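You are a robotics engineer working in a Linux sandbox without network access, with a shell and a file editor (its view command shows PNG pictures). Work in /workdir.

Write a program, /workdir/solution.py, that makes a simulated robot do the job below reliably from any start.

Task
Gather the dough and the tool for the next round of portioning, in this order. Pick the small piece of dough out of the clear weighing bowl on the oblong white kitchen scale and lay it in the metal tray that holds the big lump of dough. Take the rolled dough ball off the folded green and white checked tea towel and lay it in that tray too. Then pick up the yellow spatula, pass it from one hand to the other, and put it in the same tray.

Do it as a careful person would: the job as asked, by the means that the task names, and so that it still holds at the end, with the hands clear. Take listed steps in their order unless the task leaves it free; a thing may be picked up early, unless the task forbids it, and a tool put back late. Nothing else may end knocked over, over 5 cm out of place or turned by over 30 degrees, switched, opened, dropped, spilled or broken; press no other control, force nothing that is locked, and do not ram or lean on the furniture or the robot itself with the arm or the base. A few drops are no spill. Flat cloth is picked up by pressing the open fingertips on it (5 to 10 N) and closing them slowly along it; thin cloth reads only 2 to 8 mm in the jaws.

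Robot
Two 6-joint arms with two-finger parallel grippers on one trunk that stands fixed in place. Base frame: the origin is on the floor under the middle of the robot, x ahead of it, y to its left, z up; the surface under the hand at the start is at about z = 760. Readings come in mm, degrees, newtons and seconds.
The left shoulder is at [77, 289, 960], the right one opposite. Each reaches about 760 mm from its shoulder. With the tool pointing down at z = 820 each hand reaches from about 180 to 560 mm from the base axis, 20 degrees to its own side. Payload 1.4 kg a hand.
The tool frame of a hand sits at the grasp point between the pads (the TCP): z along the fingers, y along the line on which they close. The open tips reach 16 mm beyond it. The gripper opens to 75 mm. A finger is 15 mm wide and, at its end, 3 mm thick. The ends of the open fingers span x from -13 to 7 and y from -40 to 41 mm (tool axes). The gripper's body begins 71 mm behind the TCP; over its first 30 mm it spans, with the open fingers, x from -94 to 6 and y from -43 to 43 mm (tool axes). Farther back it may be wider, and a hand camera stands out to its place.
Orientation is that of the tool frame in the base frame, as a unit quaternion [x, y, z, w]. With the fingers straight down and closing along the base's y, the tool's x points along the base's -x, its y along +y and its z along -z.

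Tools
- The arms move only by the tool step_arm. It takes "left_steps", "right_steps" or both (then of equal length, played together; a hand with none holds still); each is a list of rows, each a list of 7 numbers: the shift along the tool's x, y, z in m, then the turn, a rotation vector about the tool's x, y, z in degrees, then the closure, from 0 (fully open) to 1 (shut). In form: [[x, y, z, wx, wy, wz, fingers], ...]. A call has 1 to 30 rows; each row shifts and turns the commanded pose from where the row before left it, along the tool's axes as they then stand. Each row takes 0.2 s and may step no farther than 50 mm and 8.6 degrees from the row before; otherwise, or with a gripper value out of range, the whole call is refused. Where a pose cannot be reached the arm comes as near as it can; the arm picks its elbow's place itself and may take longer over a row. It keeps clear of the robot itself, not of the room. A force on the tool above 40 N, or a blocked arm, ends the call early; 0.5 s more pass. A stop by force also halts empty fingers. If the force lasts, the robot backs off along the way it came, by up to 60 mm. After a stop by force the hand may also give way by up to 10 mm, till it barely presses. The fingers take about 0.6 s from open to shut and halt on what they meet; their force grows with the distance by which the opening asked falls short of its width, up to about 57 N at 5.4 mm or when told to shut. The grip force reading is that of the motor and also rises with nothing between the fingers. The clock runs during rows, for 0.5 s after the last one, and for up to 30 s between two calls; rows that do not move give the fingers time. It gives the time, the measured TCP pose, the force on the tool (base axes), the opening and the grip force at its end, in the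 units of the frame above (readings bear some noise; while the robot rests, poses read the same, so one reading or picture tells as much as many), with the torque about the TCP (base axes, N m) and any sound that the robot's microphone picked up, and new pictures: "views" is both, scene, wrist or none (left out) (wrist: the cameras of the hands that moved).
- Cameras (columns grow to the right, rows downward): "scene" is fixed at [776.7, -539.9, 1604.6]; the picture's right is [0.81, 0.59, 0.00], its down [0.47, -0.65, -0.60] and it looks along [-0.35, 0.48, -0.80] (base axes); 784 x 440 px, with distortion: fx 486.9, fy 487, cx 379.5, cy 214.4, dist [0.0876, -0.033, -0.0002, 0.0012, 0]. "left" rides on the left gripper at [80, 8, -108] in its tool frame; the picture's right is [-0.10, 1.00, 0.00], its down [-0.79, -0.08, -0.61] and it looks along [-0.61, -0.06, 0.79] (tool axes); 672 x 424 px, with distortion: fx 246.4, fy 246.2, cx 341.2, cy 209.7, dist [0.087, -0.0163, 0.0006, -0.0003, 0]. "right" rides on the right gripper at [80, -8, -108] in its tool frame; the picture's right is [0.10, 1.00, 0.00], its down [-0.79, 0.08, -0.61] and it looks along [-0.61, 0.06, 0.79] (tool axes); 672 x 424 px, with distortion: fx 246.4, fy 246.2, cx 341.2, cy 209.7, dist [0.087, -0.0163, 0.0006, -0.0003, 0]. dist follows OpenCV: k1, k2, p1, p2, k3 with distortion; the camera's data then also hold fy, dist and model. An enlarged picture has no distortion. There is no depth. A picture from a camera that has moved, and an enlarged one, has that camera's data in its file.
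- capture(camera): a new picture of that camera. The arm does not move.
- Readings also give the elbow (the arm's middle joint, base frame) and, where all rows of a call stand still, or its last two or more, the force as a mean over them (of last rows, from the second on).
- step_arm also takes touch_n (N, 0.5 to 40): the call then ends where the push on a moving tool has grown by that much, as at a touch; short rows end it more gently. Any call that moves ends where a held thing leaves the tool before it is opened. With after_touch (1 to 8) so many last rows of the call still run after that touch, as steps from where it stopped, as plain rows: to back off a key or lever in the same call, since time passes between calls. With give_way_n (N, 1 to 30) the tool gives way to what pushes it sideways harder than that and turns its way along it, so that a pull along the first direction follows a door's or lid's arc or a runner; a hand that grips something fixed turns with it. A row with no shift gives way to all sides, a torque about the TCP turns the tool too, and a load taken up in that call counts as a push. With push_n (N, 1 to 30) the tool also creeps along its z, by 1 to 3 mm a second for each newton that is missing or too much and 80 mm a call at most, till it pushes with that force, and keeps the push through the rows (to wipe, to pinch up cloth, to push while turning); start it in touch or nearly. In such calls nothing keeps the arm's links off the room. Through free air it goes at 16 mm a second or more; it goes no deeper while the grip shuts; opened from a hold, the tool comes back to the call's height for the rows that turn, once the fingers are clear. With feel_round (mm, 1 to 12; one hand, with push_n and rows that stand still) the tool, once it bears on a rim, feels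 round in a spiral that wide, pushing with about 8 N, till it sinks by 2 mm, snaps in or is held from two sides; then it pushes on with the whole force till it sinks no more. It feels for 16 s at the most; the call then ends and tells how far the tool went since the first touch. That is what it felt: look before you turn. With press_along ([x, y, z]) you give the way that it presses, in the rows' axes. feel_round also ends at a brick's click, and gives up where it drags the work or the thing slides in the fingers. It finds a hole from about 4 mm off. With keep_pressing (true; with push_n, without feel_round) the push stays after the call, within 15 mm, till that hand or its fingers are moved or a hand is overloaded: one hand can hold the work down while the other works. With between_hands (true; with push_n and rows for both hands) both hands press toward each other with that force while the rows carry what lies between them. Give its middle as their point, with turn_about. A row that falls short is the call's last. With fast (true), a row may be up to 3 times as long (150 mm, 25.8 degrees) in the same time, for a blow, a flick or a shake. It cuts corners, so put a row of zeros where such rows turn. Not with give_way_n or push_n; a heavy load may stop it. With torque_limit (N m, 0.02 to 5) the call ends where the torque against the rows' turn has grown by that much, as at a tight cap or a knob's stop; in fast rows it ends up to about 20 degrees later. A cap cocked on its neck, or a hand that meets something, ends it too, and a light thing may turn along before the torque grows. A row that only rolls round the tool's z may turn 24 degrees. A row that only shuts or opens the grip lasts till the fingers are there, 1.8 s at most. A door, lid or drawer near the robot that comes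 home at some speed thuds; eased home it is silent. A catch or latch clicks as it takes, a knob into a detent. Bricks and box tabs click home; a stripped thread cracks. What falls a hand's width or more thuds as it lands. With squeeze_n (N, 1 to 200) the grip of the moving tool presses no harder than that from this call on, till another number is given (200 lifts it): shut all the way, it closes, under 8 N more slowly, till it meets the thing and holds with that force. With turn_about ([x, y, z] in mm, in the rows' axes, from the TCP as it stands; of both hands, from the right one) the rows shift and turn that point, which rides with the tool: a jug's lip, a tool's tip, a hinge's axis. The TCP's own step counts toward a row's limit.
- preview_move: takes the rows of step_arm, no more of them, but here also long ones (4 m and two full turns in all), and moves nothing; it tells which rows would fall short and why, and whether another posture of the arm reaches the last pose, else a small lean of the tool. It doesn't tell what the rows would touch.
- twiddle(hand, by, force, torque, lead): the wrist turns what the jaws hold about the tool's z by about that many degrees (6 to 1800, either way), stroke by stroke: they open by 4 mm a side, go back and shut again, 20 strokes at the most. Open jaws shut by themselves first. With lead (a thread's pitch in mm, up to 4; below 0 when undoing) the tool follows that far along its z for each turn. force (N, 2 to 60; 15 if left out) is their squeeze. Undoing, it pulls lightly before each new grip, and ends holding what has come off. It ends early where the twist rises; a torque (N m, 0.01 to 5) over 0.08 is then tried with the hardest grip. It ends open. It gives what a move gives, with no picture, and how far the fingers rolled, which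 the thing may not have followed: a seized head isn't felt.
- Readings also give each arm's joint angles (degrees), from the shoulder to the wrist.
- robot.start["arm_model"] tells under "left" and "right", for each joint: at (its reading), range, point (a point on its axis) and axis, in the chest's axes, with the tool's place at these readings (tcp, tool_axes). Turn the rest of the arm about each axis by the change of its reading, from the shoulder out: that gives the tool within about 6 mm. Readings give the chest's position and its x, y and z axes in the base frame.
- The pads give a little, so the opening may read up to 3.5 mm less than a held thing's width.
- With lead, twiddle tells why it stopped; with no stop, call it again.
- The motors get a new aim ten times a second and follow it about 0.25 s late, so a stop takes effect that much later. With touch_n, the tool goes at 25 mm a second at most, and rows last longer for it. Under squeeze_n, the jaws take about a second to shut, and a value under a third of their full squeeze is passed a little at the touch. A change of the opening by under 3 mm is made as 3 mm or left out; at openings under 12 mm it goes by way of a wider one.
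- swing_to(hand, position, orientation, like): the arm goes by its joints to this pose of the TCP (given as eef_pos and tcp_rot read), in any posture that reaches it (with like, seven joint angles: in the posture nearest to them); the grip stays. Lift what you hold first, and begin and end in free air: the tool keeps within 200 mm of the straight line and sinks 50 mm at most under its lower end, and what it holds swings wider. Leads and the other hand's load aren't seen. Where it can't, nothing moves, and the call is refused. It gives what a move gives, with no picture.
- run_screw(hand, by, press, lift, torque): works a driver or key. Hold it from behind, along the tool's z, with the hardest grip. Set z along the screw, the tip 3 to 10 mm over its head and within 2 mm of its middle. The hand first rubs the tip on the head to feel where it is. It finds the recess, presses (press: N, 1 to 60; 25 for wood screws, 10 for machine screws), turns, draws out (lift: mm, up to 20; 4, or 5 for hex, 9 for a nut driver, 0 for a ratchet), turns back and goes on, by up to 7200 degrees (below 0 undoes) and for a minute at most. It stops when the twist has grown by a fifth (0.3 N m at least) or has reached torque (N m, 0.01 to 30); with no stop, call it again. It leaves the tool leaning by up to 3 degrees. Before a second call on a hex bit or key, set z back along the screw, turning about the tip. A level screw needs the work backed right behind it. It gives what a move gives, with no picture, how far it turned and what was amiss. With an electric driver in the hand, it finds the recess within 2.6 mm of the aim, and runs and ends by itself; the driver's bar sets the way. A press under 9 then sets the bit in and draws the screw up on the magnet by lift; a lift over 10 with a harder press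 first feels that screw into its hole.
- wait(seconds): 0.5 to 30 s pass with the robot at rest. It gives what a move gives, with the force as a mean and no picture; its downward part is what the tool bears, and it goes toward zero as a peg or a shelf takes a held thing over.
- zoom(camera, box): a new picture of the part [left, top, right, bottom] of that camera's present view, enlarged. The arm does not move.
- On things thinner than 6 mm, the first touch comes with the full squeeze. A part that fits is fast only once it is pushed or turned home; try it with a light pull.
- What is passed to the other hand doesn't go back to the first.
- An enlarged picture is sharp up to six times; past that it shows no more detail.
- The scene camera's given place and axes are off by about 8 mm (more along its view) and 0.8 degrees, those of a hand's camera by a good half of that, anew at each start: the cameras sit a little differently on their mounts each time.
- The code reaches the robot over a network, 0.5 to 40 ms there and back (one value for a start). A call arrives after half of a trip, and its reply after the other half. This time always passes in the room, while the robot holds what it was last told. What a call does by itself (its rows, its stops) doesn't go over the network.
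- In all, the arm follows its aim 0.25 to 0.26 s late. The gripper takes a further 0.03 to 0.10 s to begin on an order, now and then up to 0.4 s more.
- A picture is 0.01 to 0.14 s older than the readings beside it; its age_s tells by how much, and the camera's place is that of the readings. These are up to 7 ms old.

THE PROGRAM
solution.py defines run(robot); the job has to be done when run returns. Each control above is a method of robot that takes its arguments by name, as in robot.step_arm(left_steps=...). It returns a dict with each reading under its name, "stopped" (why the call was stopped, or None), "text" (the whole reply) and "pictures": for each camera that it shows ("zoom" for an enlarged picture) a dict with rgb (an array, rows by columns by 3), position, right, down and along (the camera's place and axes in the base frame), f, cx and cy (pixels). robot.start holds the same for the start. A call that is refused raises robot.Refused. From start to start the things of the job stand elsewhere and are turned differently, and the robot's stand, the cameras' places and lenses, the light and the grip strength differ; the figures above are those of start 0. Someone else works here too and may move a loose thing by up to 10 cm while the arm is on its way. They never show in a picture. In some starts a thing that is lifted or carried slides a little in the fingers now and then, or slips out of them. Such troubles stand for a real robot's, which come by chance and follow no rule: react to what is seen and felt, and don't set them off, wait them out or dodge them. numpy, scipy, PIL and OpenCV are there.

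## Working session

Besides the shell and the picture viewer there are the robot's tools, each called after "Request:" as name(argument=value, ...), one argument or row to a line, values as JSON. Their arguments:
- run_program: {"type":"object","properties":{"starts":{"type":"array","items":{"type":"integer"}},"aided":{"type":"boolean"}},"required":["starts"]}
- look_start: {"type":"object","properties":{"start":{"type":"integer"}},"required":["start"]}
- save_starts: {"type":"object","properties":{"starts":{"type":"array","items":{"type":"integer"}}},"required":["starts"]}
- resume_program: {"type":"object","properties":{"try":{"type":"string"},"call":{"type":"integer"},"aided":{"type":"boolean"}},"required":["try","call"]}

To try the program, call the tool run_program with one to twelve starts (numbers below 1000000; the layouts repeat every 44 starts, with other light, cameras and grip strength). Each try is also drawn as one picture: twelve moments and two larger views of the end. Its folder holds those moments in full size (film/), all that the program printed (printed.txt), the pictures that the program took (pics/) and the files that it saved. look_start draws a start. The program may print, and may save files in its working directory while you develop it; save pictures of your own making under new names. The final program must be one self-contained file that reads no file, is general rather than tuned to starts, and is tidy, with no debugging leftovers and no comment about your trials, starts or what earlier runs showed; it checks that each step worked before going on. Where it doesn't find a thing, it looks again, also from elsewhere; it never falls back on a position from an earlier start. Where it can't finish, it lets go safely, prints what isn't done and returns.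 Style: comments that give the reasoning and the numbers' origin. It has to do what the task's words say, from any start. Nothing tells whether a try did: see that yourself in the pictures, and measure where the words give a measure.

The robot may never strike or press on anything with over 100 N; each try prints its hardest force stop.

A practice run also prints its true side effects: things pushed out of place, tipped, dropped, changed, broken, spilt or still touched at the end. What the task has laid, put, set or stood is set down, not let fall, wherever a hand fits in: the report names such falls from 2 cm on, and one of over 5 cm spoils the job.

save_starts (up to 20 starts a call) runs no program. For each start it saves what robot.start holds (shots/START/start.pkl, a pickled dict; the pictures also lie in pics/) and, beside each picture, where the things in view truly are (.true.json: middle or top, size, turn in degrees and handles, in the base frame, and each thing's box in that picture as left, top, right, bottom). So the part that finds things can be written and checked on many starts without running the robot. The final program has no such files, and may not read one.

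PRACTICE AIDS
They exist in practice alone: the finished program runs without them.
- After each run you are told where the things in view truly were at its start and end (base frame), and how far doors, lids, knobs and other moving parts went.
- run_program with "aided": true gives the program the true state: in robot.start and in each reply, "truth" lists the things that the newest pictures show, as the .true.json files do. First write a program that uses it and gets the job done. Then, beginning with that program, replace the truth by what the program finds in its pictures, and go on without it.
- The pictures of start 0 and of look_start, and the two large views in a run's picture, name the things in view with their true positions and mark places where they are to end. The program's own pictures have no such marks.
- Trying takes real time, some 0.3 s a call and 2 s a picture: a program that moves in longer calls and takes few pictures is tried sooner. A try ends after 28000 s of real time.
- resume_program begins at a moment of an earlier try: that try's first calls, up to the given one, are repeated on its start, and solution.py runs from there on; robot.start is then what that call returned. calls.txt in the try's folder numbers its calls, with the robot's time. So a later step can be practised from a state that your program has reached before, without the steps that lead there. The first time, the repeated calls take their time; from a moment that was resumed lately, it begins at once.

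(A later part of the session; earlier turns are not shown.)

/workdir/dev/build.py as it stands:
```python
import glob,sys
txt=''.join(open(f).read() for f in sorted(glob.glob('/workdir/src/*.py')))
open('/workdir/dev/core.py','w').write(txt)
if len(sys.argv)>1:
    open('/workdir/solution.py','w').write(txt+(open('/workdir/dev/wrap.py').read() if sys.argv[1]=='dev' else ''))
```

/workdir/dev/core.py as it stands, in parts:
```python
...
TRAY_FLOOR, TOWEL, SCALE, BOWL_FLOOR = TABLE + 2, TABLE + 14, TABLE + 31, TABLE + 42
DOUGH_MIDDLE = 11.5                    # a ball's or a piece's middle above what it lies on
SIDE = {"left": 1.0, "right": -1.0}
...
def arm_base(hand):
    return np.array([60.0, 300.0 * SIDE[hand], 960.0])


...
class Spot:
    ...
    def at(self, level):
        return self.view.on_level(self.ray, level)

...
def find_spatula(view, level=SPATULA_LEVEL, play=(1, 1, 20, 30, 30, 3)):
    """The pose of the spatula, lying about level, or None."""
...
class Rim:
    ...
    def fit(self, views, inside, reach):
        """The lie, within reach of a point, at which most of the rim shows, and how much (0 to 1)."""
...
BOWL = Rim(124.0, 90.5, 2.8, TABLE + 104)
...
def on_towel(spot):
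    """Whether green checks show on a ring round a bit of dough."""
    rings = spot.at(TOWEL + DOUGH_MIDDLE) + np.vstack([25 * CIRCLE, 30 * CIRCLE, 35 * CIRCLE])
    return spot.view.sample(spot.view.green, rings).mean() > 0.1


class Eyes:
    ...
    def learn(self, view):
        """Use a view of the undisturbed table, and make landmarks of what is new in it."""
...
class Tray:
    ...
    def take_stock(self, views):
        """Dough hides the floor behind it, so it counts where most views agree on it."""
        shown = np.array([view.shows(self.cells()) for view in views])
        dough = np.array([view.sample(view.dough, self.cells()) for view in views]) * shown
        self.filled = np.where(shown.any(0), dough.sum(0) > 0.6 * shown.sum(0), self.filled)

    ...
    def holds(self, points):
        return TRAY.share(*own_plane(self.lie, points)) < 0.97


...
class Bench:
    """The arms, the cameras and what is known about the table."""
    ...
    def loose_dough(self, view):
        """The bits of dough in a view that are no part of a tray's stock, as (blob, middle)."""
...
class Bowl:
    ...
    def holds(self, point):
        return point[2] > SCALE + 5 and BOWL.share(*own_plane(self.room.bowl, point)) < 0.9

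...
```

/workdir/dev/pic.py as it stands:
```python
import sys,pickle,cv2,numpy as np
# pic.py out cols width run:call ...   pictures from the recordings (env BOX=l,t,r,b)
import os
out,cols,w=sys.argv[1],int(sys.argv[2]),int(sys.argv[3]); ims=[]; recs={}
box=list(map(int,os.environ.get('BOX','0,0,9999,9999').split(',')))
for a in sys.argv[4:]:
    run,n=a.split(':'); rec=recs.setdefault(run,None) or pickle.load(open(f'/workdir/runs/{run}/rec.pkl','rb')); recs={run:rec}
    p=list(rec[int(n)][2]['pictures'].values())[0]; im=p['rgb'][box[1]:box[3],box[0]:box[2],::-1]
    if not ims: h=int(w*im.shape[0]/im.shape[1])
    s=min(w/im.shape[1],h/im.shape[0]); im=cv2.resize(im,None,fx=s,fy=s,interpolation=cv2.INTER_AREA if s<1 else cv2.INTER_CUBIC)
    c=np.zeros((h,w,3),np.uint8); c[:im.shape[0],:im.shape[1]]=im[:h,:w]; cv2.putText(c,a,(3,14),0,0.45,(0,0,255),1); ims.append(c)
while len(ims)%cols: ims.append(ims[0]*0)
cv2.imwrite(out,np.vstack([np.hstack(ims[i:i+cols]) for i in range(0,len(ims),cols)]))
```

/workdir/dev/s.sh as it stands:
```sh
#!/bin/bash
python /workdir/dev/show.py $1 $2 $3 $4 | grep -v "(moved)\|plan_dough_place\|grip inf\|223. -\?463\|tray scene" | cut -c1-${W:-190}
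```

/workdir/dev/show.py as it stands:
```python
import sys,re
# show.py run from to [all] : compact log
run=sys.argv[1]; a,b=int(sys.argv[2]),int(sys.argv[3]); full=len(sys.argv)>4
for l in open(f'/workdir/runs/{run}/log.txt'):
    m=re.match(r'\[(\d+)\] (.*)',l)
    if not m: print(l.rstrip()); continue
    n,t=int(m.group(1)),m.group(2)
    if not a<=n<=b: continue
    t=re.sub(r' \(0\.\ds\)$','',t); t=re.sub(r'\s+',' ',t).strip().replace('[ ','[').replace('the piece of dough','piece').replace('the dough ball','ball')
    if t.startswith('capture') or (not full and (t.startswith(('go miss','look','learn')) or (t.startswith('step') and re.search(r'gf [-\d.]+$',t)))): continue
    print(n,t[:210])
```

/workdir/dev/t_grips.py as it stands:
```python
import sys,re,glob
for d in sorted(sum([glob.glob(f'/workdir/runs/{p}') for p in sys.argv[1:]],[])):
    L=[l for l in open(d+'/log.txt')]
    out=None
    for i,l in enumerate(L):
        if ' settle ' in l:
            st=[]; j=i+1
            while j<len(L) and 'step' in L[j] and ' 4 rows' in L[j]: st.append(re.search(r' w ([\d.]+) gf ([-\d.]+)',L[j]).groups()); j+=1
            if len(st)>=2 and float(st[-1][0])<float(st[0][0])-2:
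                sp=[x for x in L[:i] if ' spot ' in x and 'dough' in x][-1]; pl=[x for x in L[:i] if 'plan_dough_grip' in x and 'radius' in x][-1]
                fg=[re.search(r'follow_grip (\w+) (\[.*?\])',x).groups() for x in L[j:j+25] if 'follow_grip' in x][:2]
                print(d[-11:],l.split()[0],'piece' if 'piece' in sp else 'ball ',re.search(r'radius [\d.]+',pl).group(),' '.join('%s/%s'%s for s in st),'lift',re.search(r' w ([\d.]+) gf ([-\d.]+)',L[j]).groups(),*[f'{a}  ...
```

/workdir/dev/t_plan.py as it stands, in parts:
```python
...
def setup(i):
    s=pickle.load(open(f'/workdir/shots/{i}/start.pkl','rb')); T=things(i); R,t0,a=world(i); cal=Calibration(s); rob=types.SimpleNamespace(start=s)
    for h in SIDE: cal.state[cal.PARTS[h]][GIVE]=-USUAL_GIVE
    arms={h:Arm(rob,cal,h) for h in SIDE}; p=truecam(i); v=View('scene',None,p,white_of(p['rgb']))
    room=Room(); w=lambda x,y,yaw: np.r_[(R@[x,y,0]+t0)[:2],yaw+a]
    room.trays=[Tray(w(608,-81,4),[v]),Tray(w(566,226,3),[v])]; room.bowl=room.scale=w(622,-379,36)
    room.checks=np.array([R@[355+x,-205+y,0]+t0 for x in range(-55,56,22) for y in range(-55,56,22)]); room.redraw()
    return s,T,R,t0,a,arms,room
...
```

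```bash
cd /workdir; for r in 021_start0 021_start16; do cat runs/$r/printed.txt; grep -n "spot .*yaw\|withdraw" runs/$r/log.txt | cut -c1-170 | head -12; done
```

```text
the spatula: it has been moved
196:[74] spot scene True [258.9  84.2 763.1] yaw -171.9 x.z 0.00 y.z -0.00 err [-0.1 -2.8  0.1] true yaw -172.0 (0.1s)
203:[76] spot left True [255.8  83.9 761.9] yaw -172.1 x.z -0.01 y.z -0.00 err [-3.2 -3.1 -1.1] true yaw -172.0 (0.1s)
208:[78] spot left True [271.7 173.1 763.7] yaw 168.4 x.z -0.01 y.z 0.00 err [-2.3 -3.9  0.7] true yaw 169.0 (0.4s)
216:[82] withdraw  (0.1s)
219:[83] spot scene True [272.9 173.5 763.3] yaw 169.1 x.z 0.00 y.z -0.00 err [-1.1 -3.5  0.3] true yaw 169.0 (0.2s)
226:[85] spot left True [270.7 174.4 761.7] yaw 169.1 x.z -0.01 y.z -0.00 err [-3.3 -2.6 -1.3] true yaw 169.0 (0.1s)
231:[87] spot left True [272.6 174.1 762.8] yaw 168.8 x.z -0.01 y.z -0.00 err [-1.4 -2.9 -0.2] true yaw 169.0 (0.0s)
237:[90] spot left True [274.7 173.5 763.8] yaw 169.0 x.z -0.02 y.z -0.01 err [ 0.7 -3.5  0.8] true yaw 169.0 (0.1s)
317:[129] spot scene True [516.9 -85.4 763.4] yaw 94.8 x.z 0.00 y.z -0.00 err [-2.1  2.6 -2.6] true yaw 94.0 (0.2s)
319:[129] withdraw  (0.0s)
323:[130] withdraw  (0.0s)
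the dough ball: it isn't in the right hand any more
the spatula: it has been moved
186:[73] withdraw  (0.1s)
261:[102] spot scene True [ 228.5 -133.   763.3] yaw -88.7 x.z -0.01 y.z -0.00 err [-2.5  2.   0.3] true yaw -88.0 (0.1s)
269:[105] spot left True [ 227.1 -133.6  764.7] yaw -89.0 x.z -0.01 y.z -0.00 err [-3.9  1.4  1.7] true yaw -88.0 (0.0s)
274:[107] spot left True [ 283.7 -164.4  766.5] yaw -80.9 x.z 0.00 y.z -0.01 err [-5.3  0.6  3.5] true yaw -80.0 (0.6s)
282:[111] withdraw  (0.1s)
285:[112] spot scene True [ 286.6 -163.5  763.5] yaw -80.7 x.z -0.00 y.z -0.00 err [-2.4  1.5  0.5] true yaw -80.0 (0.3s)
293:[115] spot left True [ 283.  -164.3  763.7] yaw -80.5 x.z 0.01 y.z -0.00 err [-6.   0.7  0.7] true yaw -80.0 (0.1s)
298:[117] spot left True [ 282.2 -164.5  764.8] yaw -80.5 x.z 0.01 y.z 0.00 err [-6.8  0.5  1.8] true yaw -80.0 (0.0s)
304:[120] spot left True [ 282.2 -165.4  766.8] yaw -80.9 x.z 0.02 y.z 0.00 err [-6.8 -0.4  3.8] true yaw -80.0 (0.0s)
388:[161] spot scene True [ 356.2 -453.3  764.1] yaw 48.2 x.z -0.02 y.z -0.00 err [ 0.2  5.7 -1.9] true yaw 48.0 (0.2s)
390:[161] withdraw  (0.0s)
394:[162] withdraw  (0.0s)
```

```bash
cd /workdir; python dev/build.py dev
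```

```text
(no output)
```

Request:
run_program(
  starts=[34,13,83,80,114,134,186,255],
  aided=true,
)

```text
start 34: the program ran to its end; ended at 352 s after 180 calls; force stops 0; side effects: none; picture: runs/028_start34/film.png
truly, at the start (base frame, mm): dough piece middle [288.0, -692.0, 812.0]; work tray top [443.0, -487.0, 763.0], turned -131.0 degrees; dough ball middle [177.0, -431.0, 786.0]; spatula middle [232.0, -179.0, 763.0], turned -48.0 degrees; work tray middle [443.0, -487.0, 774.0], turned -131.0 degrees; folded tea towel middle [177.0, -396.0, 768.0], turned -135.0 degrees; dough piece middle [480.0, -440.0, 770.0]; dough piece middle [438.0, -505.0, 773.0]; dough piece middle [432.0, -539.0, 771.0]; dough ball middle [545.0, -337.0, 774.0]; dough piece middle [457.0, -528.0, 772.0]; dough ball middle [538.0, -259.0, 773.0]; scale power button middle [302.0, -622.0, 787.0], slid to -0.0 (shut 0.0, open 2.0); dough ball middle [570.0, -295.0, 774.0]; scale zero button middle [215.0, -609.0, 787.0], slid to -0.0 (shut 0.0, open 2.0); dough piece middle [447.0, -577.0, 770.0]
truly, at the end (base frame, mm): dough piece middle [315.0, -495.0, 771.0]; work tray top [443.0, -487.0, 763.0], turned -131.0 degrees; dough ball middle [348.0, -444.0, 773.0]; spatula middle [403.0, -454.0, 766.0], turned 61.0 degrees; work tray middle [443.0, -487.0, 774.0], turned -131.0 degrees; folded tea towel middle [177.0, -395.0, 768.0], turned -135.0 degrees; scale zero button middle [215.0, -609.0, 787.0], slid to -0.0 (shut 0.0, open 2.0); scale power button middle [302.0, -622.0, 787.0], slid to -0.0 (shut 0.0, open 2.0); weighing bowl middle [243.0, -707.0, 833.0], turned 171.0 degrees; kitchen scale middle [248.0, -677.0, 780.0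], turned 171.0 degrees; dough piece middle [439.0, -505.0, 773.0]; dough piece middle [432.0, -539.0, 771.0]; dough piece middle [457.0, -528.0, 772.0]; dough piece middle [448.0, -577.0, 770.0]; dough piece middle [480.0, -440.0, 770.0]; dough piece middle [470.0, -563.0, 771.0]
truly, parts that move: scale power button slides from 0 (shut) to 2 (open) mm: -0 at the start, -0 to -0 on the way, -0 at the end; scale zero button slides from 0 (shut) to 2 (open) mm: -0 at the start, -0 to -0 on the way, -0 at the end; round scale power button slides from 0 (shut) to 2 (open) mm: -0 at the start, -0 to -0 on the way, -0 at the end; round scale tare button slides from 0 (shut) to 2 (open) mm: -0 at the start, -0 to -0 on the way, -0 at the end
the dough ball: it isn't in the right hand any more
the dough ball: it isn't in the right hand any more
the dough ball: the right arm was stopped: stopped in row 5 (right hand): the held thing left the tool; the commanded pose is now the measured one

start 13: the program ran to its end; ended at 259 s after 123 calls; force stops 0; side effects: none; picture: runs/028_start13/film.png
truly, at the start (base frame, mm): dough piece middle [643.0, -386.0, 812.0]; work tray top [608.0, -131.0, 763.0], turned -86.0 degrees; dough ball middle [380.0, -280.0, 786.0]; spatula middle [206.0, -6.0, 763.0], turned -50.0 degrees; work tray middle [608.0, -131.0, 774.0], turned -86.0 degrees; folded tea towel middle [355.0, -255.0, 768.0], turned -90.0 degrees; dough ball middle [514.0, 97.0, 773.0]; scale zero button middle [532.0, -379.0, 787.0], slid to -0.0 (shut 0.0, open 2.0); dough ball middle [562.0, 94.0, 774.0]; dough ball middle [574.0, 47.0, 774.0]; scale power button middle [603.0, -327.0, 787.0], slid to -0.0 (shut 0.0, open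 2.0); dough ball middle [561.0, 145.0, 772.0]; dough ball middle [561.0, 189.0, 774.0]; tray of dough balls middle [566.0, 175.0, 774.0], turned -87.0 degrees; dough piece middle [617.0, -147.0, 773.0]; dough ball middle [604.0, 98.0, 772.0]
truly, at the end (base frame, mm): dough piece middle [604.0, -218.0, 771.0]; work tray top [608.0, -131.0, 763.0], turned -86.0 degrees; dough ball middle [505.0, -117.0, 773.0]; spatula middle [551.0, -105.0, 766.0], turned 95.0 degrees; work tray middle [608.0, -131.0, 774.0], turned -86.0 degrees; folded tea towel middle [355.0, -254.0, 768.0], turned -90.0 degrees; scale zero button middle [532.0, -379.0, 787.0], slid to -0.0 (shut 0.0, open 2.0); weighing bowl middle [624.0, -430.0, 833.0], turned -147.0 degrees; dough ball middle [550.0, 284.0, 774.0]
truly, parts that move: scale zero button slides from 0 (shut) to 2 (open) mm: -0 at the start, -0 to -0 on the way, -0 at the end; scale power button slides from 0 (shut) to 2 (open) mm: -0 at the start, -0 to -0 on the way, -0 at the end; round scale tare button slides from 0 (shut) to 2 (open) mm: -0 at the start, -0 to -0 on the way, -0 at the end; round scale power button slides from 0 (shut) to 2 (open) mm: -0 at the start, -0 to -0 on the way, -0 at the end

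start 83: the program ran to its end; ended at 318 s after 152 calls; force stops 0; side effects: none; picture: runs/028_start83/film.png
truly, at the start (base frame, mm): dough piece middle [288.0, -692.0, 812.0]; work tray top [443.0, -487.0, 763.0], turned -131.0 degrees; dough ball middle [177.0, -431.0, 786.0]; spatula middle [310.0, -154.0, 763.0], turned -45.0 degrees; work tray middle [443.0, -487.0, 774.0], turned -131.0 degrees; folded tea towel middle [177.0, -396.0, 768.0], turned -135.0 degrees; dough piece middle [480.0, -440.0, 770.0]; dough ball middle [538.0, -259.0, 773.0]; dough ball middle [545.0, -337.0, 774.0]; dough piece middle [439.0, -504.0, 773.0]; dough ball middle [570.0, -295.0, 774.0]; dough piece middle [432.0, -539.0, 771.0]; dough piece middle [457.0, -528.0, 772.0]; scale zero button middle [215.0, -609.0, 787.0], slid to -0.0 (shut 0.0, open 2.0); dough ball middle [580.0, -367.0, 773.0]; scale power button middle [302.0, -622.0, 787.0], slid to -0.0 (shut 0.0, open 2.0)
truly, at the end (base frame, mm): dough piece middle [368.0, -534.0, 771.0]; work tray top [443.0, -487.0, 763.0], turned -131.0 degrees; dough ball middle [381.0, -575.0, 772.0]; spatula middle [378.0, -438.0, 766.0], turned 48.0 degrees; work tray middle [443.0, -487.0, 774.0], turned -131.0 degrees; folded tea towel middle [177.0, -395.0, 768.0], turned -135.0 degrees; scale zero button middle [215.0, -609.0, 787.0], slid to -0.0 (shut 0.0, open 2.0); scale power button middle [302.0, -622.0, 787.0], slid to -0.0 (shut 0.0, open 2.0); weighing bowl middle [245.0, -701.0, 833.0], turned 173.0 degrees; kitchen scale middle [248.0, -677.0, 780.0], turned 171.0 degrees; dough piece middle [438.0, -504.0, 773.0]; dough piece middle [432.0, -539.0, 771.0]; dough piece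 middle [457.0, -528.0, 772.0]; dough piece middle [448.0, -577.0, 770.0]; dough piece middle [480.0, -440.0, 770.0]; dough piece middle [470.0, -562.0, 771.0]
truly, parts that move: scale zero button slides from 0 (shut) to 2 (open) mm: -0 at the start, -0 to -0 on the way, -0 at the end; scale power button slides from 0 (shut) to 2 (open) mm: -0 at the start, -0 to -0 on the way, -0 at the end; round scale tare button slides from 0 (shut) to 2 (open) mm: -0 at the start, -0 to -0 on the way, -0 at the end; round scale power button slides from 0 (shut) to 2 (open) mm: -0 at the start, -0 to -0 on the way, -0 at the end
the piece of dough: it isn't in the right hand any more

start 80: the program ran to its end; ended at 266 s after 123 calls; force stops 0; side effects: none; picture: runs/028_start80/film.png
truly, at the start (base frame, mm): dough piece middle [643.0, -386.0, 812.0]; work tray top [608.0, -131.0, 763.0], turned -86.0 degrees; dough ball middle [380.0, -280.0, 786.0]; spatula middle [328.0, -28.0, 763.0], turned 107.0 degrees; work tray middle [608.0, -131.0, 774.0], turned -86.0 degrees; folded tea towel middle [355.0, -255.0, 768.0], turned -90.0 degrees; dough ball middle [514.0, 97.0, 773.0]; dough ball middle [562.0, 94.0, 774.0]; dough ball middle [574.0, 47.0, 774.0]; dough ball middle [561.0, 145.0, 772.0]; dough ball middle [561.0, 189.0, 774.0]; tray of dough balls middle [566.0, 175.0, 774.0], turned -87.0 degrees; scale zero button middle [532.0, -379.0, 787.0], slid to -0.0 (shut 0.0, open 2.0); dough ball middle [604.0, 98.0, 772.0]; dough ball middle [620.0, 51.0, 773.0]; dough ball middle [562.0, 241.0, 773.0]
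truly, at the end (base frame, mm): dough piece middle [605.0, -220.0, 771.0]; work tray top [608.0, -131.0, 763.0], turned -86.0 degrees; dough ball middle [509.0, -168.0, 773.0]; spatula middle [560.0, -147.0, 766.0], turned 92.0 degrees; work tray middle [608.0, -131.0, 774.0], turned -86.0 degrees; folded tea towel middle [355.0, -255.0, 768.0], turned -90.0 degrees; scale zero button middle [532.0, -379.0, 787.0], slid to -0.0 (shut 0.0, open 2.0); weighing bowl middle [621.0, -428.0, 833.0], turned -149.0 degrees
truly, parts that move: scale zero button slides from 0 (shut) to 2 (open) mm: -0 at the start, -0 to -0 on the way, -0 at the end; scale power button slides from 0 (shut) to 2 (open) mm: -0 at the start, -0 to -0 on the way, -0 at the end; round scale power button slides from 0 (shut) to 2 (open) mm: -0 at the start, -0 to -0 on the way, -0 at the end; round scale tare button slides from 0 (shut) to 2 (open) mm: -0 at the start, -0 to -0 on the way, -0 at the end

start 114: the program ran to its end; ended at 291 s after 128 calls; force stops 0; side effects: none; picture: runs/028_start114/film.png
truly, at the start (base frame, mm): dough piece middle [643.0, -336.0, 812.0]; work tray top [608.0, -81.0, 763.0], turned -86.0 degrees; dough ball middle [380.0, -230.0, 786.0]; spatula middle [232.0, 36.0, 763.0], turned 45.0 degrees; work tray middle [608.0, -81.0, 774.0], turned -86.0 degrees; folded tea towel middle [355.0, -205.0, 768.0], turned -90.0 degrees; dough ball middle [514.0, 148.0, 773.0]; dough ball middle [561.0, 145.0, 774.0]; scale zero button middle [532.0, -328.0, 787.0], slid to -0.0 (shut 0.0, open 2.0); dough ball middle [574.0, 97.0, 774.0]; dough ball middle [561.0, 195.0, 772.0]; dough ball middle [561.0, 239.0, 774.0]; tray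 of dough balls middle [566.0, 226.0, 774.0], turned -87.0 degrees; scale power button middle [604.0, -277.0, 787.0], slid to -0.0 (shut 0.0, open 2.0); dough ball middle [604.0, 148.0, 772.0]; dough piece middle [617.0, -97.0, 773.0]
truly, at the end (base frame, mm): dough piece middle [511.0, -171.0, 771.0]; work tray top [608.0, -81.0, 763.0], turned -86.0 degrees; dough ball middle [509.0, -88.0, 773.0]; spatula middle [577.0, -89.0, 766.0], turned 108.0 degrees; work tray middle [608.0, -81.0, 774.0], turned -86.0 degrees; folded tea towel middle [355.0, -204.0, 768.0], turned -90.0 degrees; scale zero button middle [532.0, -328.0, 787.0], slid to -0.0 (shut 0.0, open 2.0); weighing bowl middle [623.0, -377.0, 833.0], turned -143.0 degrees
truly, parts that move: scale zero button slides from 0 (shut) to 2 (open) mm: -0 at the start, -0 to -0 on the way, -0 at the end; scale power button slides from 0 (shut) to 2 (open) mm: -0 at the start, -0 to -0 on the way, -0 at the end; round scale tare button slides from 0 (shut) to 2 (open) mm: -0 at the start, -0 to -0 on the way, -0 at the end; round scale power button slides from 0 (shut) to 2 (open) mm: -0 at the start, -0 to -0 on the way, -0 at the end

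start 134: the program ran to its end; ended at 253 s after 117 calls; force stops 0; side effects: none; picture: runs/028_start134/film.png
truly, at the start (base frame, mm): dough piece middle [643.0, -336.0, 812.0]; work tray top [608.0, -81.0, 763.0], turned -86.0 degrees; dough ball middle [380.0, -230.0, 786.0]; spatula middle [306.0, 73.0, 763.0], turned 101.0 degrees; work tray middle [608.0, -81.0, 774.0], turned -86.0 degrees; folded tea towel middle [355.0, -205.0, 768.0], turned -90.0 degrees; dough ball middle [514.0, 147.0, 773.0]; dough ball middle [562.0, 144.0, 774.0]; dough ball middle [561.0, 195.0, 772.0]; dough ball middle [574.0, 97.0, 774.0]; dough ball middle [561.0, 239.0, 774.0]; tray of dough balls middle [566.0, 225.0, 774.0], turned -87.0 degrees; scale zero button middle [532.0, -329.0, 787.0], slid to -0.0 (shut 0.0, open 2.0); dough ball middle [604.0, 148.0, 772.0]; dough ball middle [562.0, 291.0, 773.0]; dough ball middle [607.0, 197.0, 773.0]
truly, at the end (base frame, mm): dough piece middle [582.0, -175.0, 771.0]; work tray top [608.0, -81.0, 763.0], turned -86.0 degrees; dough ball middle [567.0, -117.0, 772.0]; spatula middle [525.0, -84.0, 766.0], turned 90.0 degrees; work tray middle [608.0, -81.0, 774.0], turned -86.0 degrees; folded tea towel middle [355.0, -205.0, 768.0], turned -90.0 degrees; scale zero button middle [532.0, -329.0, 787.0], slid to -0.0 (shut 0.0, open 2.0); dough ball middle [550.0, 334.0, 774.0]; dough ball middle [562.0, 291.0, 773.0]
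truly, parts that move: scale zero button slides from 0 (shut) to 2 (open) mm: -0 at the start, -0 to -0 on the way, -0 at the end; scale power button slides from 0 (shut) to 2 (open) mm: -0 at the start, -0 to -0 on the way, -0 at the end; round scale tare button slides from 0 (shut) to 2 (open) mm: -0 at the start, -0 to -0 on the way, -0 at the end; round scale power button slides from 0 (shut) to 2 (open) mm: -0 at the start, -0 to -0 on the way, -0 at the end

start 186: the program ran to its end; ended at 247 s after 107 calls; force stops 0; side effects: none; picture: runs/028_start186/film.png
truly, at the start (base frame, mm): dough piece middle [693.0, -286.0, 812.0]; work tray top [658.0, -31.0, 763.0], turned -86.0 degrees; dough ball middle [430.0, -180.0, 786.0]; spatula middle [331.0, 38.0, 763.0], turned 165.0 degrees; work tray middle [658.0, -31.0, 774.0], turned -86.0 degrees; folded tea towel middle [405.0, -155.0, 768.0], turned -90.0 degrees; scale zero button middle [582.0, -279.0, 787.0], slid to -0.0 (shut 0.0, open 2.0); dough ball middle [564.0, 197.0, 773.0]; scale power button middle [654.0, -227.0, 787.0], slid to -0.0 (shut 0.0, open 2.0); dough ball middle [624.0, 147.0, 774.0]; dough ball middle [612.0, 194.0, 774.0]; dough piece middle [667.0, -47.0, 773.0]; dough piece middle [651.0, 29.0, 770.0]; kitchen scale middle [654.0, -304.0, 780.0], turned -144.0 degrees; dough piece middle [687.0, -76.0, 771.0]; weighing bowl middle [672.0, -329.0, 833.0], turned -144.0 degrees
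truly, at the end (base frame, mm): dough piece middle [693.0, -286.0, 812.0]; work tray top [658.0, -31.0, 763.0], turned -86.0 degrees; dough ball middle [430.0, -180.0, 786.0]; spatula middle [331.0, 38.0, 763.0], turned 165.0 degrees; work tray middle [658.0, -31.0, 774.0], turned -86.0 degrees; folded tea towel middle [405.0, -155.0, 768.0], turned -90.0 degrees
truly, parts that move: scale zero button slides from 0 (shut) to 2 (open) mm: -0 at the start, -0 to -0 on the way, -0 at the end; scale power button slides from 0 (shut) to 2 (open) mm: -0 at the start, -0 to -0 on the way, -0 at the end
the piece of dough: it doesn't show where it was
the piece of dough: it doesn't show where it was
the piece of dough: it doesn't show where it was
the piece of dough: it doesn't show where it was
the piece of dough: it doesn't show where it was
the piece of dough: it doesn't show where it was
the piece of dough: it doesn't show where it was
the piece of dough: it doesn't show where it was
Stopped: the piece of dough didn't get into the tray in 8 attempts. Still to be put in the tray: the piece of dough, the dough ball, the spatula.

start 255: the program ran to its end; ended at 291 s after 110 calls; force stops 0; side effects: none; picture: runs/028_start255/film.png
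truly, at the start (base frame, mm): dough piece middle [693.0, -386.0, 812.0]; work tray top [658.0, -131.0, 763.0], turned -86.0 degrees; dough ball middle [430.0, -280.0, 786.0]; spatula middle [331.0, -48.0, 763.0], turned 169.0 degrees; work tray middle [658.0, -131.0, 774.0], turned -86.0 degrees; folded tea towel middle [405.0, -255.0, 768.0], turned -90.0 degrees; dough ball middle [564.0, 97.0, 773.0]; scale zero button middle [582.0, -379.0, 787.0], slid to -0.0 (shut 0.0, open 2.0); dough ball middle [612.0, 94.0, 774.0]; dough ball middle [611.0, 145.0, 772.0]; scale power button middle [653.0, -327.0, 787.0], slid to -0.0 (shut 0.0, open 2.0); dough ball middle [624.0, 47.0, 774.0]; dough ball middle [611.0, 189.0, 774.0]; tray of dough balls middle [616.0, 175.0, 774.0], turned -87.0 degrees; weighing bowl middle [672.0, -429.0, 833.0], turned -144.0 degrees; dough piece middle [667.0, -147.0, 773.0]
truly, at the end (base frame, mm): dough piece middle [693.0, -386.0, 812.0]; work tray top [658.0, -131.0, 763.0], turned -86.0 degrees; dough ball middle [430.0, -280.0, 786.0]; spatula middle [331.0, -48.0, 763.0], turned 169.0 degrees; work tray middle [658.0, -131.0, 774.0], turned -86.0 degrees; folded tea towel middle [405.0, -255.0, 768.0], turned -90.0 degrees; scale zero button middle [582.0, -379.0, 787.0], slid to -0.0 (shut 0.0, open 2.0)
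truly, parts that move: scale zero button slides from 0 (shut) to 2 (open) mm: -0 at the start, -0 to -0 on the way, -0 at the end; scale power button slides from 0 (shut) to 2 (open) mm: -0 at the start, -0 to -0 on the way, -0 at the end
the piece of dough: it doesn't show where it was
the piece of dough: it doesn't show where it was
the piece of dough: it doesn't show where it was
the piece of dough: it doesn't show where it was
the piece of dough: it doesn't show where it was
the piece of dough: it doesn't show where it was
the piece of dough: it doesn't show where it was
the piece of dough: it doesn't show where it was
Stopped: the piece of dough didn't get into the tray in 8 attempts. Still to be put in the tray: the piece of dough, the dough ball, the spatula.
```

```bash
cd /workdir; dev/s.sh 028_start186 14 32 | head -40; echo; dev/s.sh 028_start255 14 32 | head -30; python dev/t_grips.py '028*'
```

```text
15 travel right [387.7 -70.6 940. ] tilt 18 q [37. 26. 77. 64. -15. -47.] miss [0.5 -1.1 -0.1]
16 fit bowl scene reach 85 -> [960.4 404.1 79.5] 0.33 [('weighing bowl', [672.0, -329.0, 833.0], -144.0)]
16 plan_pass left give [1. -0. 12.5] take [44.5 -0. -8.6] meet [350. -120. 930.] (1.4s)
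18 fit bowl scene reach 100 -> [960.4 405.1 77.5] 0.33 [('weighing bowl', [672.0, -329.0, 833.0], -144.0)] (1.0s)
19 travel left [637.8 350.6 1050. ] tilt 50 q [5. 43. 42. 49. -2. 1.] miss [0.8 1.8 1.4]
20 fit bowl left reach 100 -> [1061.4 320.1 177. ] 0.33 [('weighing bowl', [672.0, -329.0, 833.0], -144.0)] (1.0s)
21 travel left [650.9 404.2 1010. ] tilt 50 q [10. 47. 45. 42. -2. 1.] miss [-1. -1.3 -0.5]
22 spot piece left False mark None used False [1020.4 491.1 813.5] err [290.4 98.1 38.5]
23 travel left [631.2 400.7 1050. ] tilt 50 q [10. 43. 42. 49. -2. 1.] miss [0.7 -0. 1.5]
24 spot piece left False mark None used False [1020.4 491.1 813.5] err [290.4 98.1 38.5]
25 travel left [690.3 411.1 960. ] tilt 50 q [6. 54. 47. 33. 1. -56.] miss [-1.2 1.7 -3.1]
26 spot piece left False mark None used False [1020.4 491.1 813.5] err [290.4 98.1 38.5]
30 withdraw
31 spot piece scene True mark None used False [1025.4 529.2 773.5] err [332.4 815.2 -38.5]
32 travel left [650.9 404.2 1010. ] tilt 50 q [10. 47. 45. 42. -1. 2.] miss [-0.5 0.9 0.2]

15 travel left [562.3 165.4 940. ] tilt 25 q [-13. 48. 41. 67. -16. -46.] miss [-2.4 0.1 -1.7]
16 fit bowl scene reach 85 -> [909.8 -770.5 82.5] 0.38 [('weighing bowl', [672.0, -429.0, 833.0], -144.0)]
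16 plan_pass left give [1. -0. 12.5] take [44.5 -0. -8.6] meet [450. -120. 930.] (1.2s)
17 travel left [407.1 -113.7 1010. ] tilt 30 q [-51. 48. 30. 67. 2. 2.] miss [0.9 -0.4 8.5]
18 spot piece left False mark None used False [998.8 -721.5 813.5] err [305.8 -335.5 1.5]
19 travel left [445.7 -159.6 1050. ] tilt 50 q [-51. 42. 42. 41. 2. 2.] miss [0.7 1.5 -0.5]
20 spot piece left False mark None used False [998.8 -721.5 813.5] err [305.8 -335.5 1.5]
21 travel left [394.2 -98.3 960. ] tilt 20 q [-51. 53. 31. 71. 1. 2.] miss [-0. -1. -5.3]
22 spot piece left False mark None used False [998.8 -721.5 813.5] err [305.8 -335.5 1.5]
26 withdraw
27 spot piece scene True mark None used False [1002.1 -777.7 773.5] err [309.1 -391.7 -38.5]
29 travel left [550.3 -111.4 1010. ] tilt 50 q [-41. 54. 30. 41. 2. 1.] miss [3.5 0.4 -2. ]
30 spot piece left False mark None used False [1002.1 -777.7 773.5] err [309.1 -391.7 -38.5]
31 travel left [445.7 -159.6 1050. ] tilt 50 q [-51. 42. 42. 41. 2. 2.] miss [-0. 1.3 1.8]
32 spot piece left False mark None used False [1002.1 -777.7 773.5] err [309.1 -391.7 -38.5]
28_start114 [30] piece radius 12.4 25.1/0.1 19.9/0.1 lift ('19.9', '0.2') True [ 2.8  0.  14.2] True [ 2.9  0.  14.2]
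28_start114 [57] ball  radius 13.8 28.1/0.7 23.4/1.3 lift ('23.2', '0.2') True [-1.3  0.  10.3] True [-1.4  0.  10.2]
028_start13 [30] piece radius 12.4 25.1/0.1 20.1/0.5 lift ('20.1', '0.5') True [ 2.7 -0.  12.6] True [ 2.   0.  12.1]
028_start13 [55] ball  radius 13.7 27.4/0.0 22.4/0.5 lift ('22.4', '0.0') True [-2.8  0.   8.2] True [-3.   0.   8.1]
28_start134 [29] piece radius 11.9 24.0/0.0 19.2/0.3 lift ('18.9', '0.3') True [ 1.4  0.  11.4] True [ 1.2  0.  11.2]
28_start134 [54] ball  radius 13.7 27.8/0.1 22.7/0.0 lift ('22.7', '0.4') True [-2.   0.   9.4] True [-7.9 -0.   5. ]
028_start34 [31] piece radius 12.1 24.1/0.2 19.9/0.1 lift ('19.9', '0.3') True [-0.1  0.  11.4] True [ 0.   0.  11.4]
028_start34 [58] ball  radius 14.1 28.0/2.1 22.0/0.7 lift ('24.8', '0.1') True [ 4.5 -0.  15.5] False [ 4.5 -0.  15.5]
028_start34 [84] ball  radius 13.5 31.1/2.5 26.6/2.6 19.6/2.1 lift ('22.8', '0.1') True [-2.8  0.  11.1] False [-2.8  0.  11.1]
028_start34 [111] ball  radius 12.5 28.0/3.3 23.4/2.3 18.9/2.8 lift ('18.5', '0.2') True [-5.5  0.   8.1] True [-1.6  0.  10.8]
028_start80 [31] piece radius 12.4 25.0/0.0 19.9/0.4 lift ('19.9', '0.0') True [ 5.3 -0.  13.3] True [ 5.5 -0.  13.4]
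028_start80 [56] ball  radius 13.9 27.6/0.2 23.8/0.2 lift ('23.8', '0.1') True [-1.5  0.   8.5] True [-1.8  0.   8.2]
028_start83 [34] piece radius 12.0 24.0/0.1 20.2/0.0 lift ('20.2', '0.0') False [-1.6 -0.   9.7]
028_start83 [54] piece radius 11.5 27.1/1.2 22.2/0.2 17.4/1.0 lift ('17.2', '0.2') True [-0.2  0.  10.8] True [-4.6  0.   7.5]
028_start83 [83] ball  radius 14.1 32.7/0.0 28.6/0.1 23.7/0.6 lift ('23.6', '0.1') True [ 1.7  0.  14. ] True [-6.1  0.   8.1]
```

```bash
cd /workdir; grep -n "capture scene" runs/028_start186/log.txt | head -2; python dev/pic.py dev/m1.png 2 784 028_start186:3 028_start255:3; cat dev/replay.py | head -50
```

```text
7:[3]    capture scene
51:[18]    capture scene
"""replay(run, hook): run the run's own solution.py on its recorded replies; hook(n, name, kwargs, reply, G) after each call"""
import pickle, sys, numpy as np, io, contextlib
class Done(BaseException): pass
def replay(run, hook=None, upto=10**9, src=None):
    rec=pickle.load(open(f'/workdir/runs/{run}/rec.pkl','rb'))
    txt=open(src or f'/workdir/runs/{run}/solution.py').read().split('# ======== development only')[0]
    G={'__name__':'sol'}; exec(compile(txt,'sol','exec'),G)
    init=G['Bench'].__init__
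    def bi(s,robot): G['B']=s; init(s,robot)
    G['Bench'].__init__=bi
    di=G['Dough'].__init__
    def dd(s,*a,**k): G.setdefault('D',[]).append(s); di(s,*a,**k)
    G['Dough'].__init__=dd
    class R:
        Refused=type('Refused',(Exception,),{}); start=rec[0][2]; n=0
        def __getattr__(s,name):
            def call(**k):
                if hook: hook(s.n,rec,G)      # state after call n
                s.n+=1
                if s.n>upto or s.n>=len(rec): raise Done
                assert rec[s.n][0]==name,(s.n,name,rec[s.n][0])
                return rec[s.n][2]
            return call
    try: G['run'](R())
    except Done: pass
    return G,rec
def truth(rec,n,name,near=None):
    for i in range(n,-1,-1):
        ts=[t for t in rec[i][2].get('truth') or [] if t['name']==name and 'centre' in t]
        if near is not None: ts=[t for t in ts if np.linalg.norm(np.array(t['centre'])-near)<40]
        if ts: return ts[0],i
    return None,None
```

View /workdir/dev/m1.png

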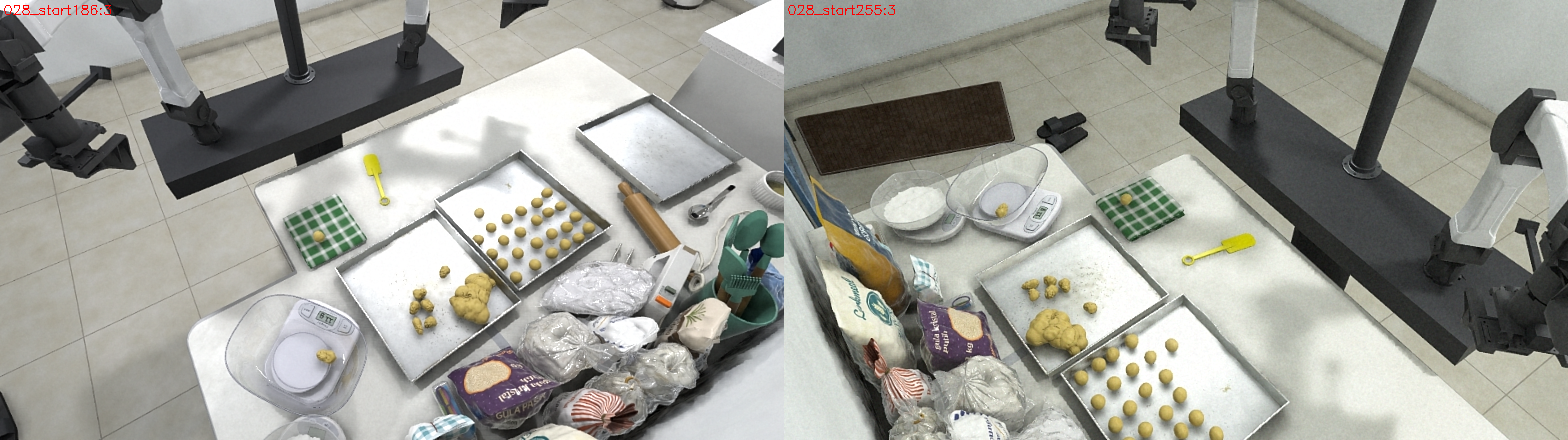

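Request:
save_starts(
  starts=[440,485,530,575,620,665,710,755,800,845,890,935,980,1025,1070,1115,1160,1205,1250,1295],
)

```text
shots/440: start.pkl, pics/000_scene.true.json, pics/000_right.true.json, pics/000_left.true.json
shots/485: start.pkl, pics/000_scene.true.json, pics/000_right.true.json, pics/000_left.true.json
shots/530: start.pkl, pics/000_scene.true.json, pics/000_right.true.json, pics/000_left.true.json
shots/575: start.pkl, pics/000_scene.true.json, pics/000_right.true.json, pics/000_left.true.json
shots/620: start.pkl, pics/000_scene.true.json, pics/000_right.true.json, pics/000_left.true.json
shots/665: start.pkl, pics/000_scene.true.json, pics/000_right.true.json, pics/000_left.true.json
shots/710: start.pkl, pics/000_scene.true.json, pics/000_right.true.json, pics/000_left.true.json
shots/755: start.pkl, pics/000_scene.true.json, pics/000_right.true.json, pics/000_left.true.json
shots/800: start.pkl, pics/000_scene.true.json, pics/000_right.true.json, pics/000_left.true.json
shots/845: start.pkl, pics/000_scene.true.json, pics/000_right.true.json, pics/000_left.true.json
shots/890: start.pkl, pics/000_scene.true.json, pics/000_right.true.json, pics/000_left.true.json
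shots/935: start.pkl, pics/000_scene.true.json, pics/000_right.true.json, pics/000_left.true.json
shots/980: start.pkl, pics/000_scene.true.json, pics/000_right.true.json, pics/000_left.true.json
shots/1025: start.pkl, pics/000_scene.true.json, pics/000_right.true.json, pics/000_left.true.json
shots/1070: start.pkl, pics/000_scene.true.json, pics/000_right.true.json, pics/000_left.true.json
shots/1115: start.pkl, pics/000_scene.true.json, pics/000_right.true.json, pics/000_left.true.json
shots/1160: start.pkl, pics/000_scene.true.json, pics/000_right.true.json, pics/000_left.true.json
shots/1205: start.pkl, pics/000_scene.true.json, pics/000_right.true.json, pics/000_left.true.json
shots/1250: start.pkl, pics/000_scene.true.json, pics/000_right.true.json, pics/000_left.true.json
shots/1295: start.pkl, pics/000_scene.true.json, pics/000_right.true.json, pics/000_left.true.json
```

Request:
save_starts(
  starts=[1340,1385,1430,1475,1520,1565,1610,1655,1700,1745,1790,1835,1880,1925,1970,2015,2060,2105,2150,2195],
)

```text
shots/1340: start.pkl, pics/000_scene.true.json, pics/000_right.true.json, pics/000_left.true.json
shots/1385: start.pkl, pics/000_scene.true.json, pics/000_right.true.json, pics/000_left.true.json
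shots/1430: start.pkl, pics/000_scene.true.json, pics/000_right.true.json, pics/000_left.true.json
shots/1475: start.pkl, pics/000_scene.true.json, pics/000_right.true.json, pics/000_left.true.json
shots/1520: start.pkl, pics/000_scene.true.json, pics/000_right.true.json, pics/000_left.true.json
shots/1565: start.pkl, pics/000_scene.true.json, pics/000_right.true.json, pics/000_left.true.json
shots/1610: start.pkl, pics/000_scene.true.json, pics/000_right.true.json, pics/000_left.true.json
shots/1655: start.pkl, pics/000_scene.true.json, pics/000_right.true.json, pics/000_left.true.json
shots/1700: start.pkl, pics/000_scene.true.json, pics/000_right.true.json, pics/000_left.true.json
shots/1745: start.pkl, pics/000_scene.true.json, pics/000_right.true.json, pics/000_left.true.json
shots/1790: start.pkl, pics/000_scene.true.json, pics/000_right.true.json, pics/000_left.true.json
shots/1835: start.pkl, pics/000_scene.true.json, pics/000_right.true.json, pics/000_left.true.json
shots/1880: start.pkl, pics/000_scene.true.json, pics/000_right.true.json, pics/000_left.true.json
shots/1925: start.pkl, pics/000_scene.true.json, pics/000_right.true.json, pics/000_left.true.json
shots/1970: start.pkl, pics/000_scene.true.json, pics/000_right.true.json, pics/000_left.true.json
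shots/2015: start.pkl, pics/000_scene.true.json, pics/000_right.true.json, pics/000_left.true.json
shots/2060: start.pkl, pics/000_scene.true.json, pics/000_right.true.json, pics/000_left.true.json
shots/2105: start.pkl, pics/000_scene.true.json, pics/000_right.true.json, pics/000_left.true.json
shots/2150: start.pkl, pics/000_scene.true.json, pics/000_right.true.json, pics/000_left.true.json
shots/2195: start.pkl, pics/000_scene.true.json, pics/000_right.true.json, pics/000_left.true.json
```

```bash
cd /workdir; cat dev/truecam.py | head -60
```

```text
import pickle,json,numpy as np,cv2
from scipy.spatial.transform import Rotation as Rot
from scipy.optimize import least_squares
from camerr import proj
def things(i):
    T={}
    for c in ('scene','left','right'):
        for t in json.load(open(f'/workdir/shots/{i}/pics/000_{c}.true.json'))['things']:
            n=t['name']
            if n=='dough ball' and t['centre'][2]<780: continue
            if n=='dough piece' and t['centre'][2]<790: continue
            if n=='work tray' and 'top' in t: n='floor'
            T.setdefault(n,t)
    return T
def world(i):
    "R,t taking start-0 coordinates to start i"
    T=things(i); a=T['work tray']['yaw']+86
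    R=Rot.from_euler('z',a,degrees=True).as_matrix()
    return R,np.array(T['dough piece']['centre'])-R@[643,-336,812],a
def truecam(i,c='scene'):
    s=pickle.load(open(f'/workdir/shots/{i}/start.pkl','rb')); p=s['pictures'][c]
    T=[t for t in json.load(open(f'/workdir/shots/{i}/pics/000_{c}.true.json'))['things'] if 'box' in t and (t['name'].startswith('dough') or 'button' in t['name'])]
    T=[t for t in T if t['box'][0]>0 and t['box'][1]>0 and t['box'][2]<p['rgb'].shape[1]-1 and t['box'][3]<p['rgb'].shape[0]-1]
    P=np.array([t['centre'] for t in T]); U=np.array([[(t['box'][0]+t['box'][2])/2,(t['box'][1]+t['box'][3])/2] for t in T])
    R0=np.array([p['right'],p['down'],p['along']]).T
    f=lambda v: np.r_[(proj(p,P,Rot.from_rotvec(v[:3],degrees=True).as_matrix()@R0,p['position']+v[3:])-U).ravel(),v[3:]/15]
    v=least_squares(f,np.zeros(6),loss='soft_l1').x
    q=dict(p); R=Rot.from_rotvec(v[:3],degrees=True).as_matrix()@R0
    q.update(position=p['position']+v[3:],right=R[:,0],down=R[:,1],along=R[:,2]); return q
```

```bash
cd /workdir; cat > dev/t_first.py <<'E'
from t_plan import *
import os
from multiprocessing import Pool
def one(i):
    s,T,R,t0,a,arms,room=setup(i)
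    rob=types.SimpleNamespace(start=s); b=Bench(rob); b.room=room; room.bowl=None
    v=b.first['scene']; b.eyes.learn(v)
    for t in room.trays: t.take_stock([v])
    piece=np.array(T['dough piece']['centre']); ball=np.array(T['dough ball']['centre'])
    o=[]
    for blob,m in b.loose_dough(v):
        p=blob.at(BOWL_FLOOR+DOUGH_MIDDLE)
        if on_towel(blob): o.append('BALL' if np.linalg.norm(m-ball)<35 else 'falseball%s'%m.round()); continue
        if any(t.holds(m) for t in room.trays): continue
        lie,sc=BOWL.fit([v],p,85); far=min(np.linalg.norm((p-arm_base(h))[:2]) for h in SIDE)
        o.append(('PIECE' if np.linalg.norm(p-piece)<35 else 'x')+' %.2f/%d'%(sc,far))
    sp=find_spatula(v); sp='-' if sp is None else '%.0f'%np.linalg.norm(sp[0]-T['spatula']['centre'])
    return '%d m%d sp%s '%(i,len(b.calibration.marks),sp)+' '.join(sorted(o))
if __name__=='__main__':
    with Pool(4) as p:
        for r in p.imap(one,sorted(map(int,os.listdir('/workdir/shots')))): print(r,end=' | ')
E
nproc; time OMP_NUM_THREADS=1 python dev/t_first.py
```

```text
2
0 m32 sp11 BALL PIECE 0.40/578 | 1 m21 sp7 BALL PIECE 0.64/589 | 2 m33 sp29 BALL PIECE 0.66/577 | 3 m44 sp24 BALL PIECE 0.71/586 x 0.39/638 x 0.46/574 x 0.46/612 | 4 m43 sp14 BALL PIECE 0.70/637 | 5 m30 sp9 BALL PIECE 0.41/700 | 6 m24 sp17 BALL PIECE 0.61/578 x 0.38/594 x 0.43/554 | 7 m35 sp13 BALL PIECE 0.59/714 | 8 m20 sp22 BALL PIECE 0.57/567 | 9 m44 sp16 BALL PIECE 0.63/597 | 10 m23 sp15 BALL PIECE 0.59/643 x 0.30/596 x 0.30/664 | 11 m23 sp9 BALL PIECE 0.57/594 | 12 m26 sp11 BALL PIECE 0.41/592 | 13 m29 sp17 BALL PIECE 0.48/588 | 14 m44 sp8 BALL PIECE 0.40/641 | 15 m23 sp21 BALL PIECE 0.73/572 | 16 m16 sp19 BALL PIECE 0.44/459 | 17 m23 sp15 BALL PIECE 0.72/679 x 0.31/705 x 0.39/652 | 18 m16 sp35 BALL PIECE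 0.46/565 x 0.23/645 x 0.23/917 | 19 m22 sp4 BALL PIECE 0.40/591 | 20 m23 sp11 BALL PIECE 0.60/585 | 21 m31 sp25 BALL PIECE 0.49/646 x 0.50/639 x 0.50/678 | 22 m23 sp5 BALL PIECE 0.61/594 | 23 m23 sp18 BALL PIECE 0.68/575 | 24 m24 sp5 BALL PIECE 0.64/587 | 25 m20 sp16 BALL PIECE 0.45/676 | 26 m25 sp13 BALL PIECE 0.41/580 x 0.20/1099 | 27 m20 sp24 BALL PIECE 0.39/587 x 0.35/687 | 28 m25 sp10 BALL PIECE 0.59/603 | 29 m25 sp9 BALL PIECE 0.56/583 | 30 m23 sp15 BALL PIECE 0.34/581 x 0.25/651 x 0.32/546 | 31 m24 sp6 BALL PIECE 0.55/587 | 32 m22 sp15 BALL PIECE 0.42/714 | 33 m40 sp14 BALL PIECE 0.71/577 x 0.34/890 | 34 m11 sp22 BALL PIECE 0.55/461 | 35 m23 sp7 BALL PIECE 0.63/639 | 36 m18 sp31 BALL PIECE 0.55/581 | 37 m43 sp6 BALL PIECE 0.71/581 | 38 m23 sp6 BALL PIECE 0.48/583 | 39 m21 sp13 BALL PIECE 0.51/453 | 440 m32 sp14 BALL PIECE 0.56/602 x 0.18/980 | 485 m25 sp- BALL PIECE 0.54/601 x 0.34/662 x 0.34/678 | 530 m21 sp21 BALL PIECE 0.60/573 | 575 m28 sp8 BALL PIECE 0.53/594 x 0.23/1125 | 620 m36 sp12 BALL PIECE 0.39/629 x 0.42/613 x 0.42/653 | 665 m22 sp23 BALL PIECE 0.41/699 | 710 m23 sp9 BALL PIECE 0.37/575 | 755 m22 sp10 BALL PIECE 0.64/689 | 800 m20 sp8 BALL PIECE 0.57/591 | 845 m25 sp15 BALL PIECE 0.45/582 | 890 m23 sp22 BALL PIECE 0.66/652 | 935 m25 sp22 BALL PIECE 0.54/570 x 0.31/551 x 0.32/606 | 980 m20 sp24 BALL PIECE 0.39/602 x 0.34/698 | 1025 m26 sp15 BALL PIECE 0.51/598 | 1070 m26 sp8 BALL PIECE 0.65/630 | 1115 m25 sp7 BALL PIECE 0.55/581 | 1160 m16 sp12 BALL PIECE 0.46/466 | 1205 m23 sp18 BALL PIECE 0.60/695 x 0.31/669 x 0.31/713 | 1250 m41 sp8 BALL PIECE 0.64/582 | 1295 m41 sp16 BALL PIECE 0.65/592 x 0.26/922 x 0.45/588 x 0.45/627 | 1340 m20 sp13 BALL PIECE 0.45/575 | 1385 m40 sp30 BALL PIECE 0.65/628 | 1430 m28 sp7 BALL PIECE 0.49/587 | 1475 m41 sp21 BALL PIECE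 0.59/583 x 0.31/612 | 1520 m23 sp10 BALL PIECE 0.59/593 | 1565 m38 sp9 BALL PIECE 0.50/670 | 1610 m23 sp11 BALL PIECE 0.66/595 | 1655 m20 sp40 BALL PIECE 0.41/585 | 1700 m21 sp21 BALL PIECE 0.41/610 | 1745 m24 sp11 BALL PIECE 0.64/577 | 1790 m26 sp33 BALL PIECE 0.68/558 | 1835 m25 sp3 BALL PIECE 0.69/592 | 1880 m27 sp5 BALL PIECE 0.42/706 | 1925 m23 sp19 BALL PIECE 0.65/602 | 1970 m14 sp9 BALL PIECE 0.48/465 | 2015 m38 sp14 BALL PIECE 0.62/631 | 2060 m23 sp12 BALL PIECE 0.71/601 | 2105 m30 sp14 BALL PIECE 0.59/584 | 2150 m24 sp14 BALL PIECE 0.62/576 | 2195 m13 sp19 BALL PIECE 0.46/466 | 
real	1m31.196s
user	2m54.279s
sys	0m3.967s
```

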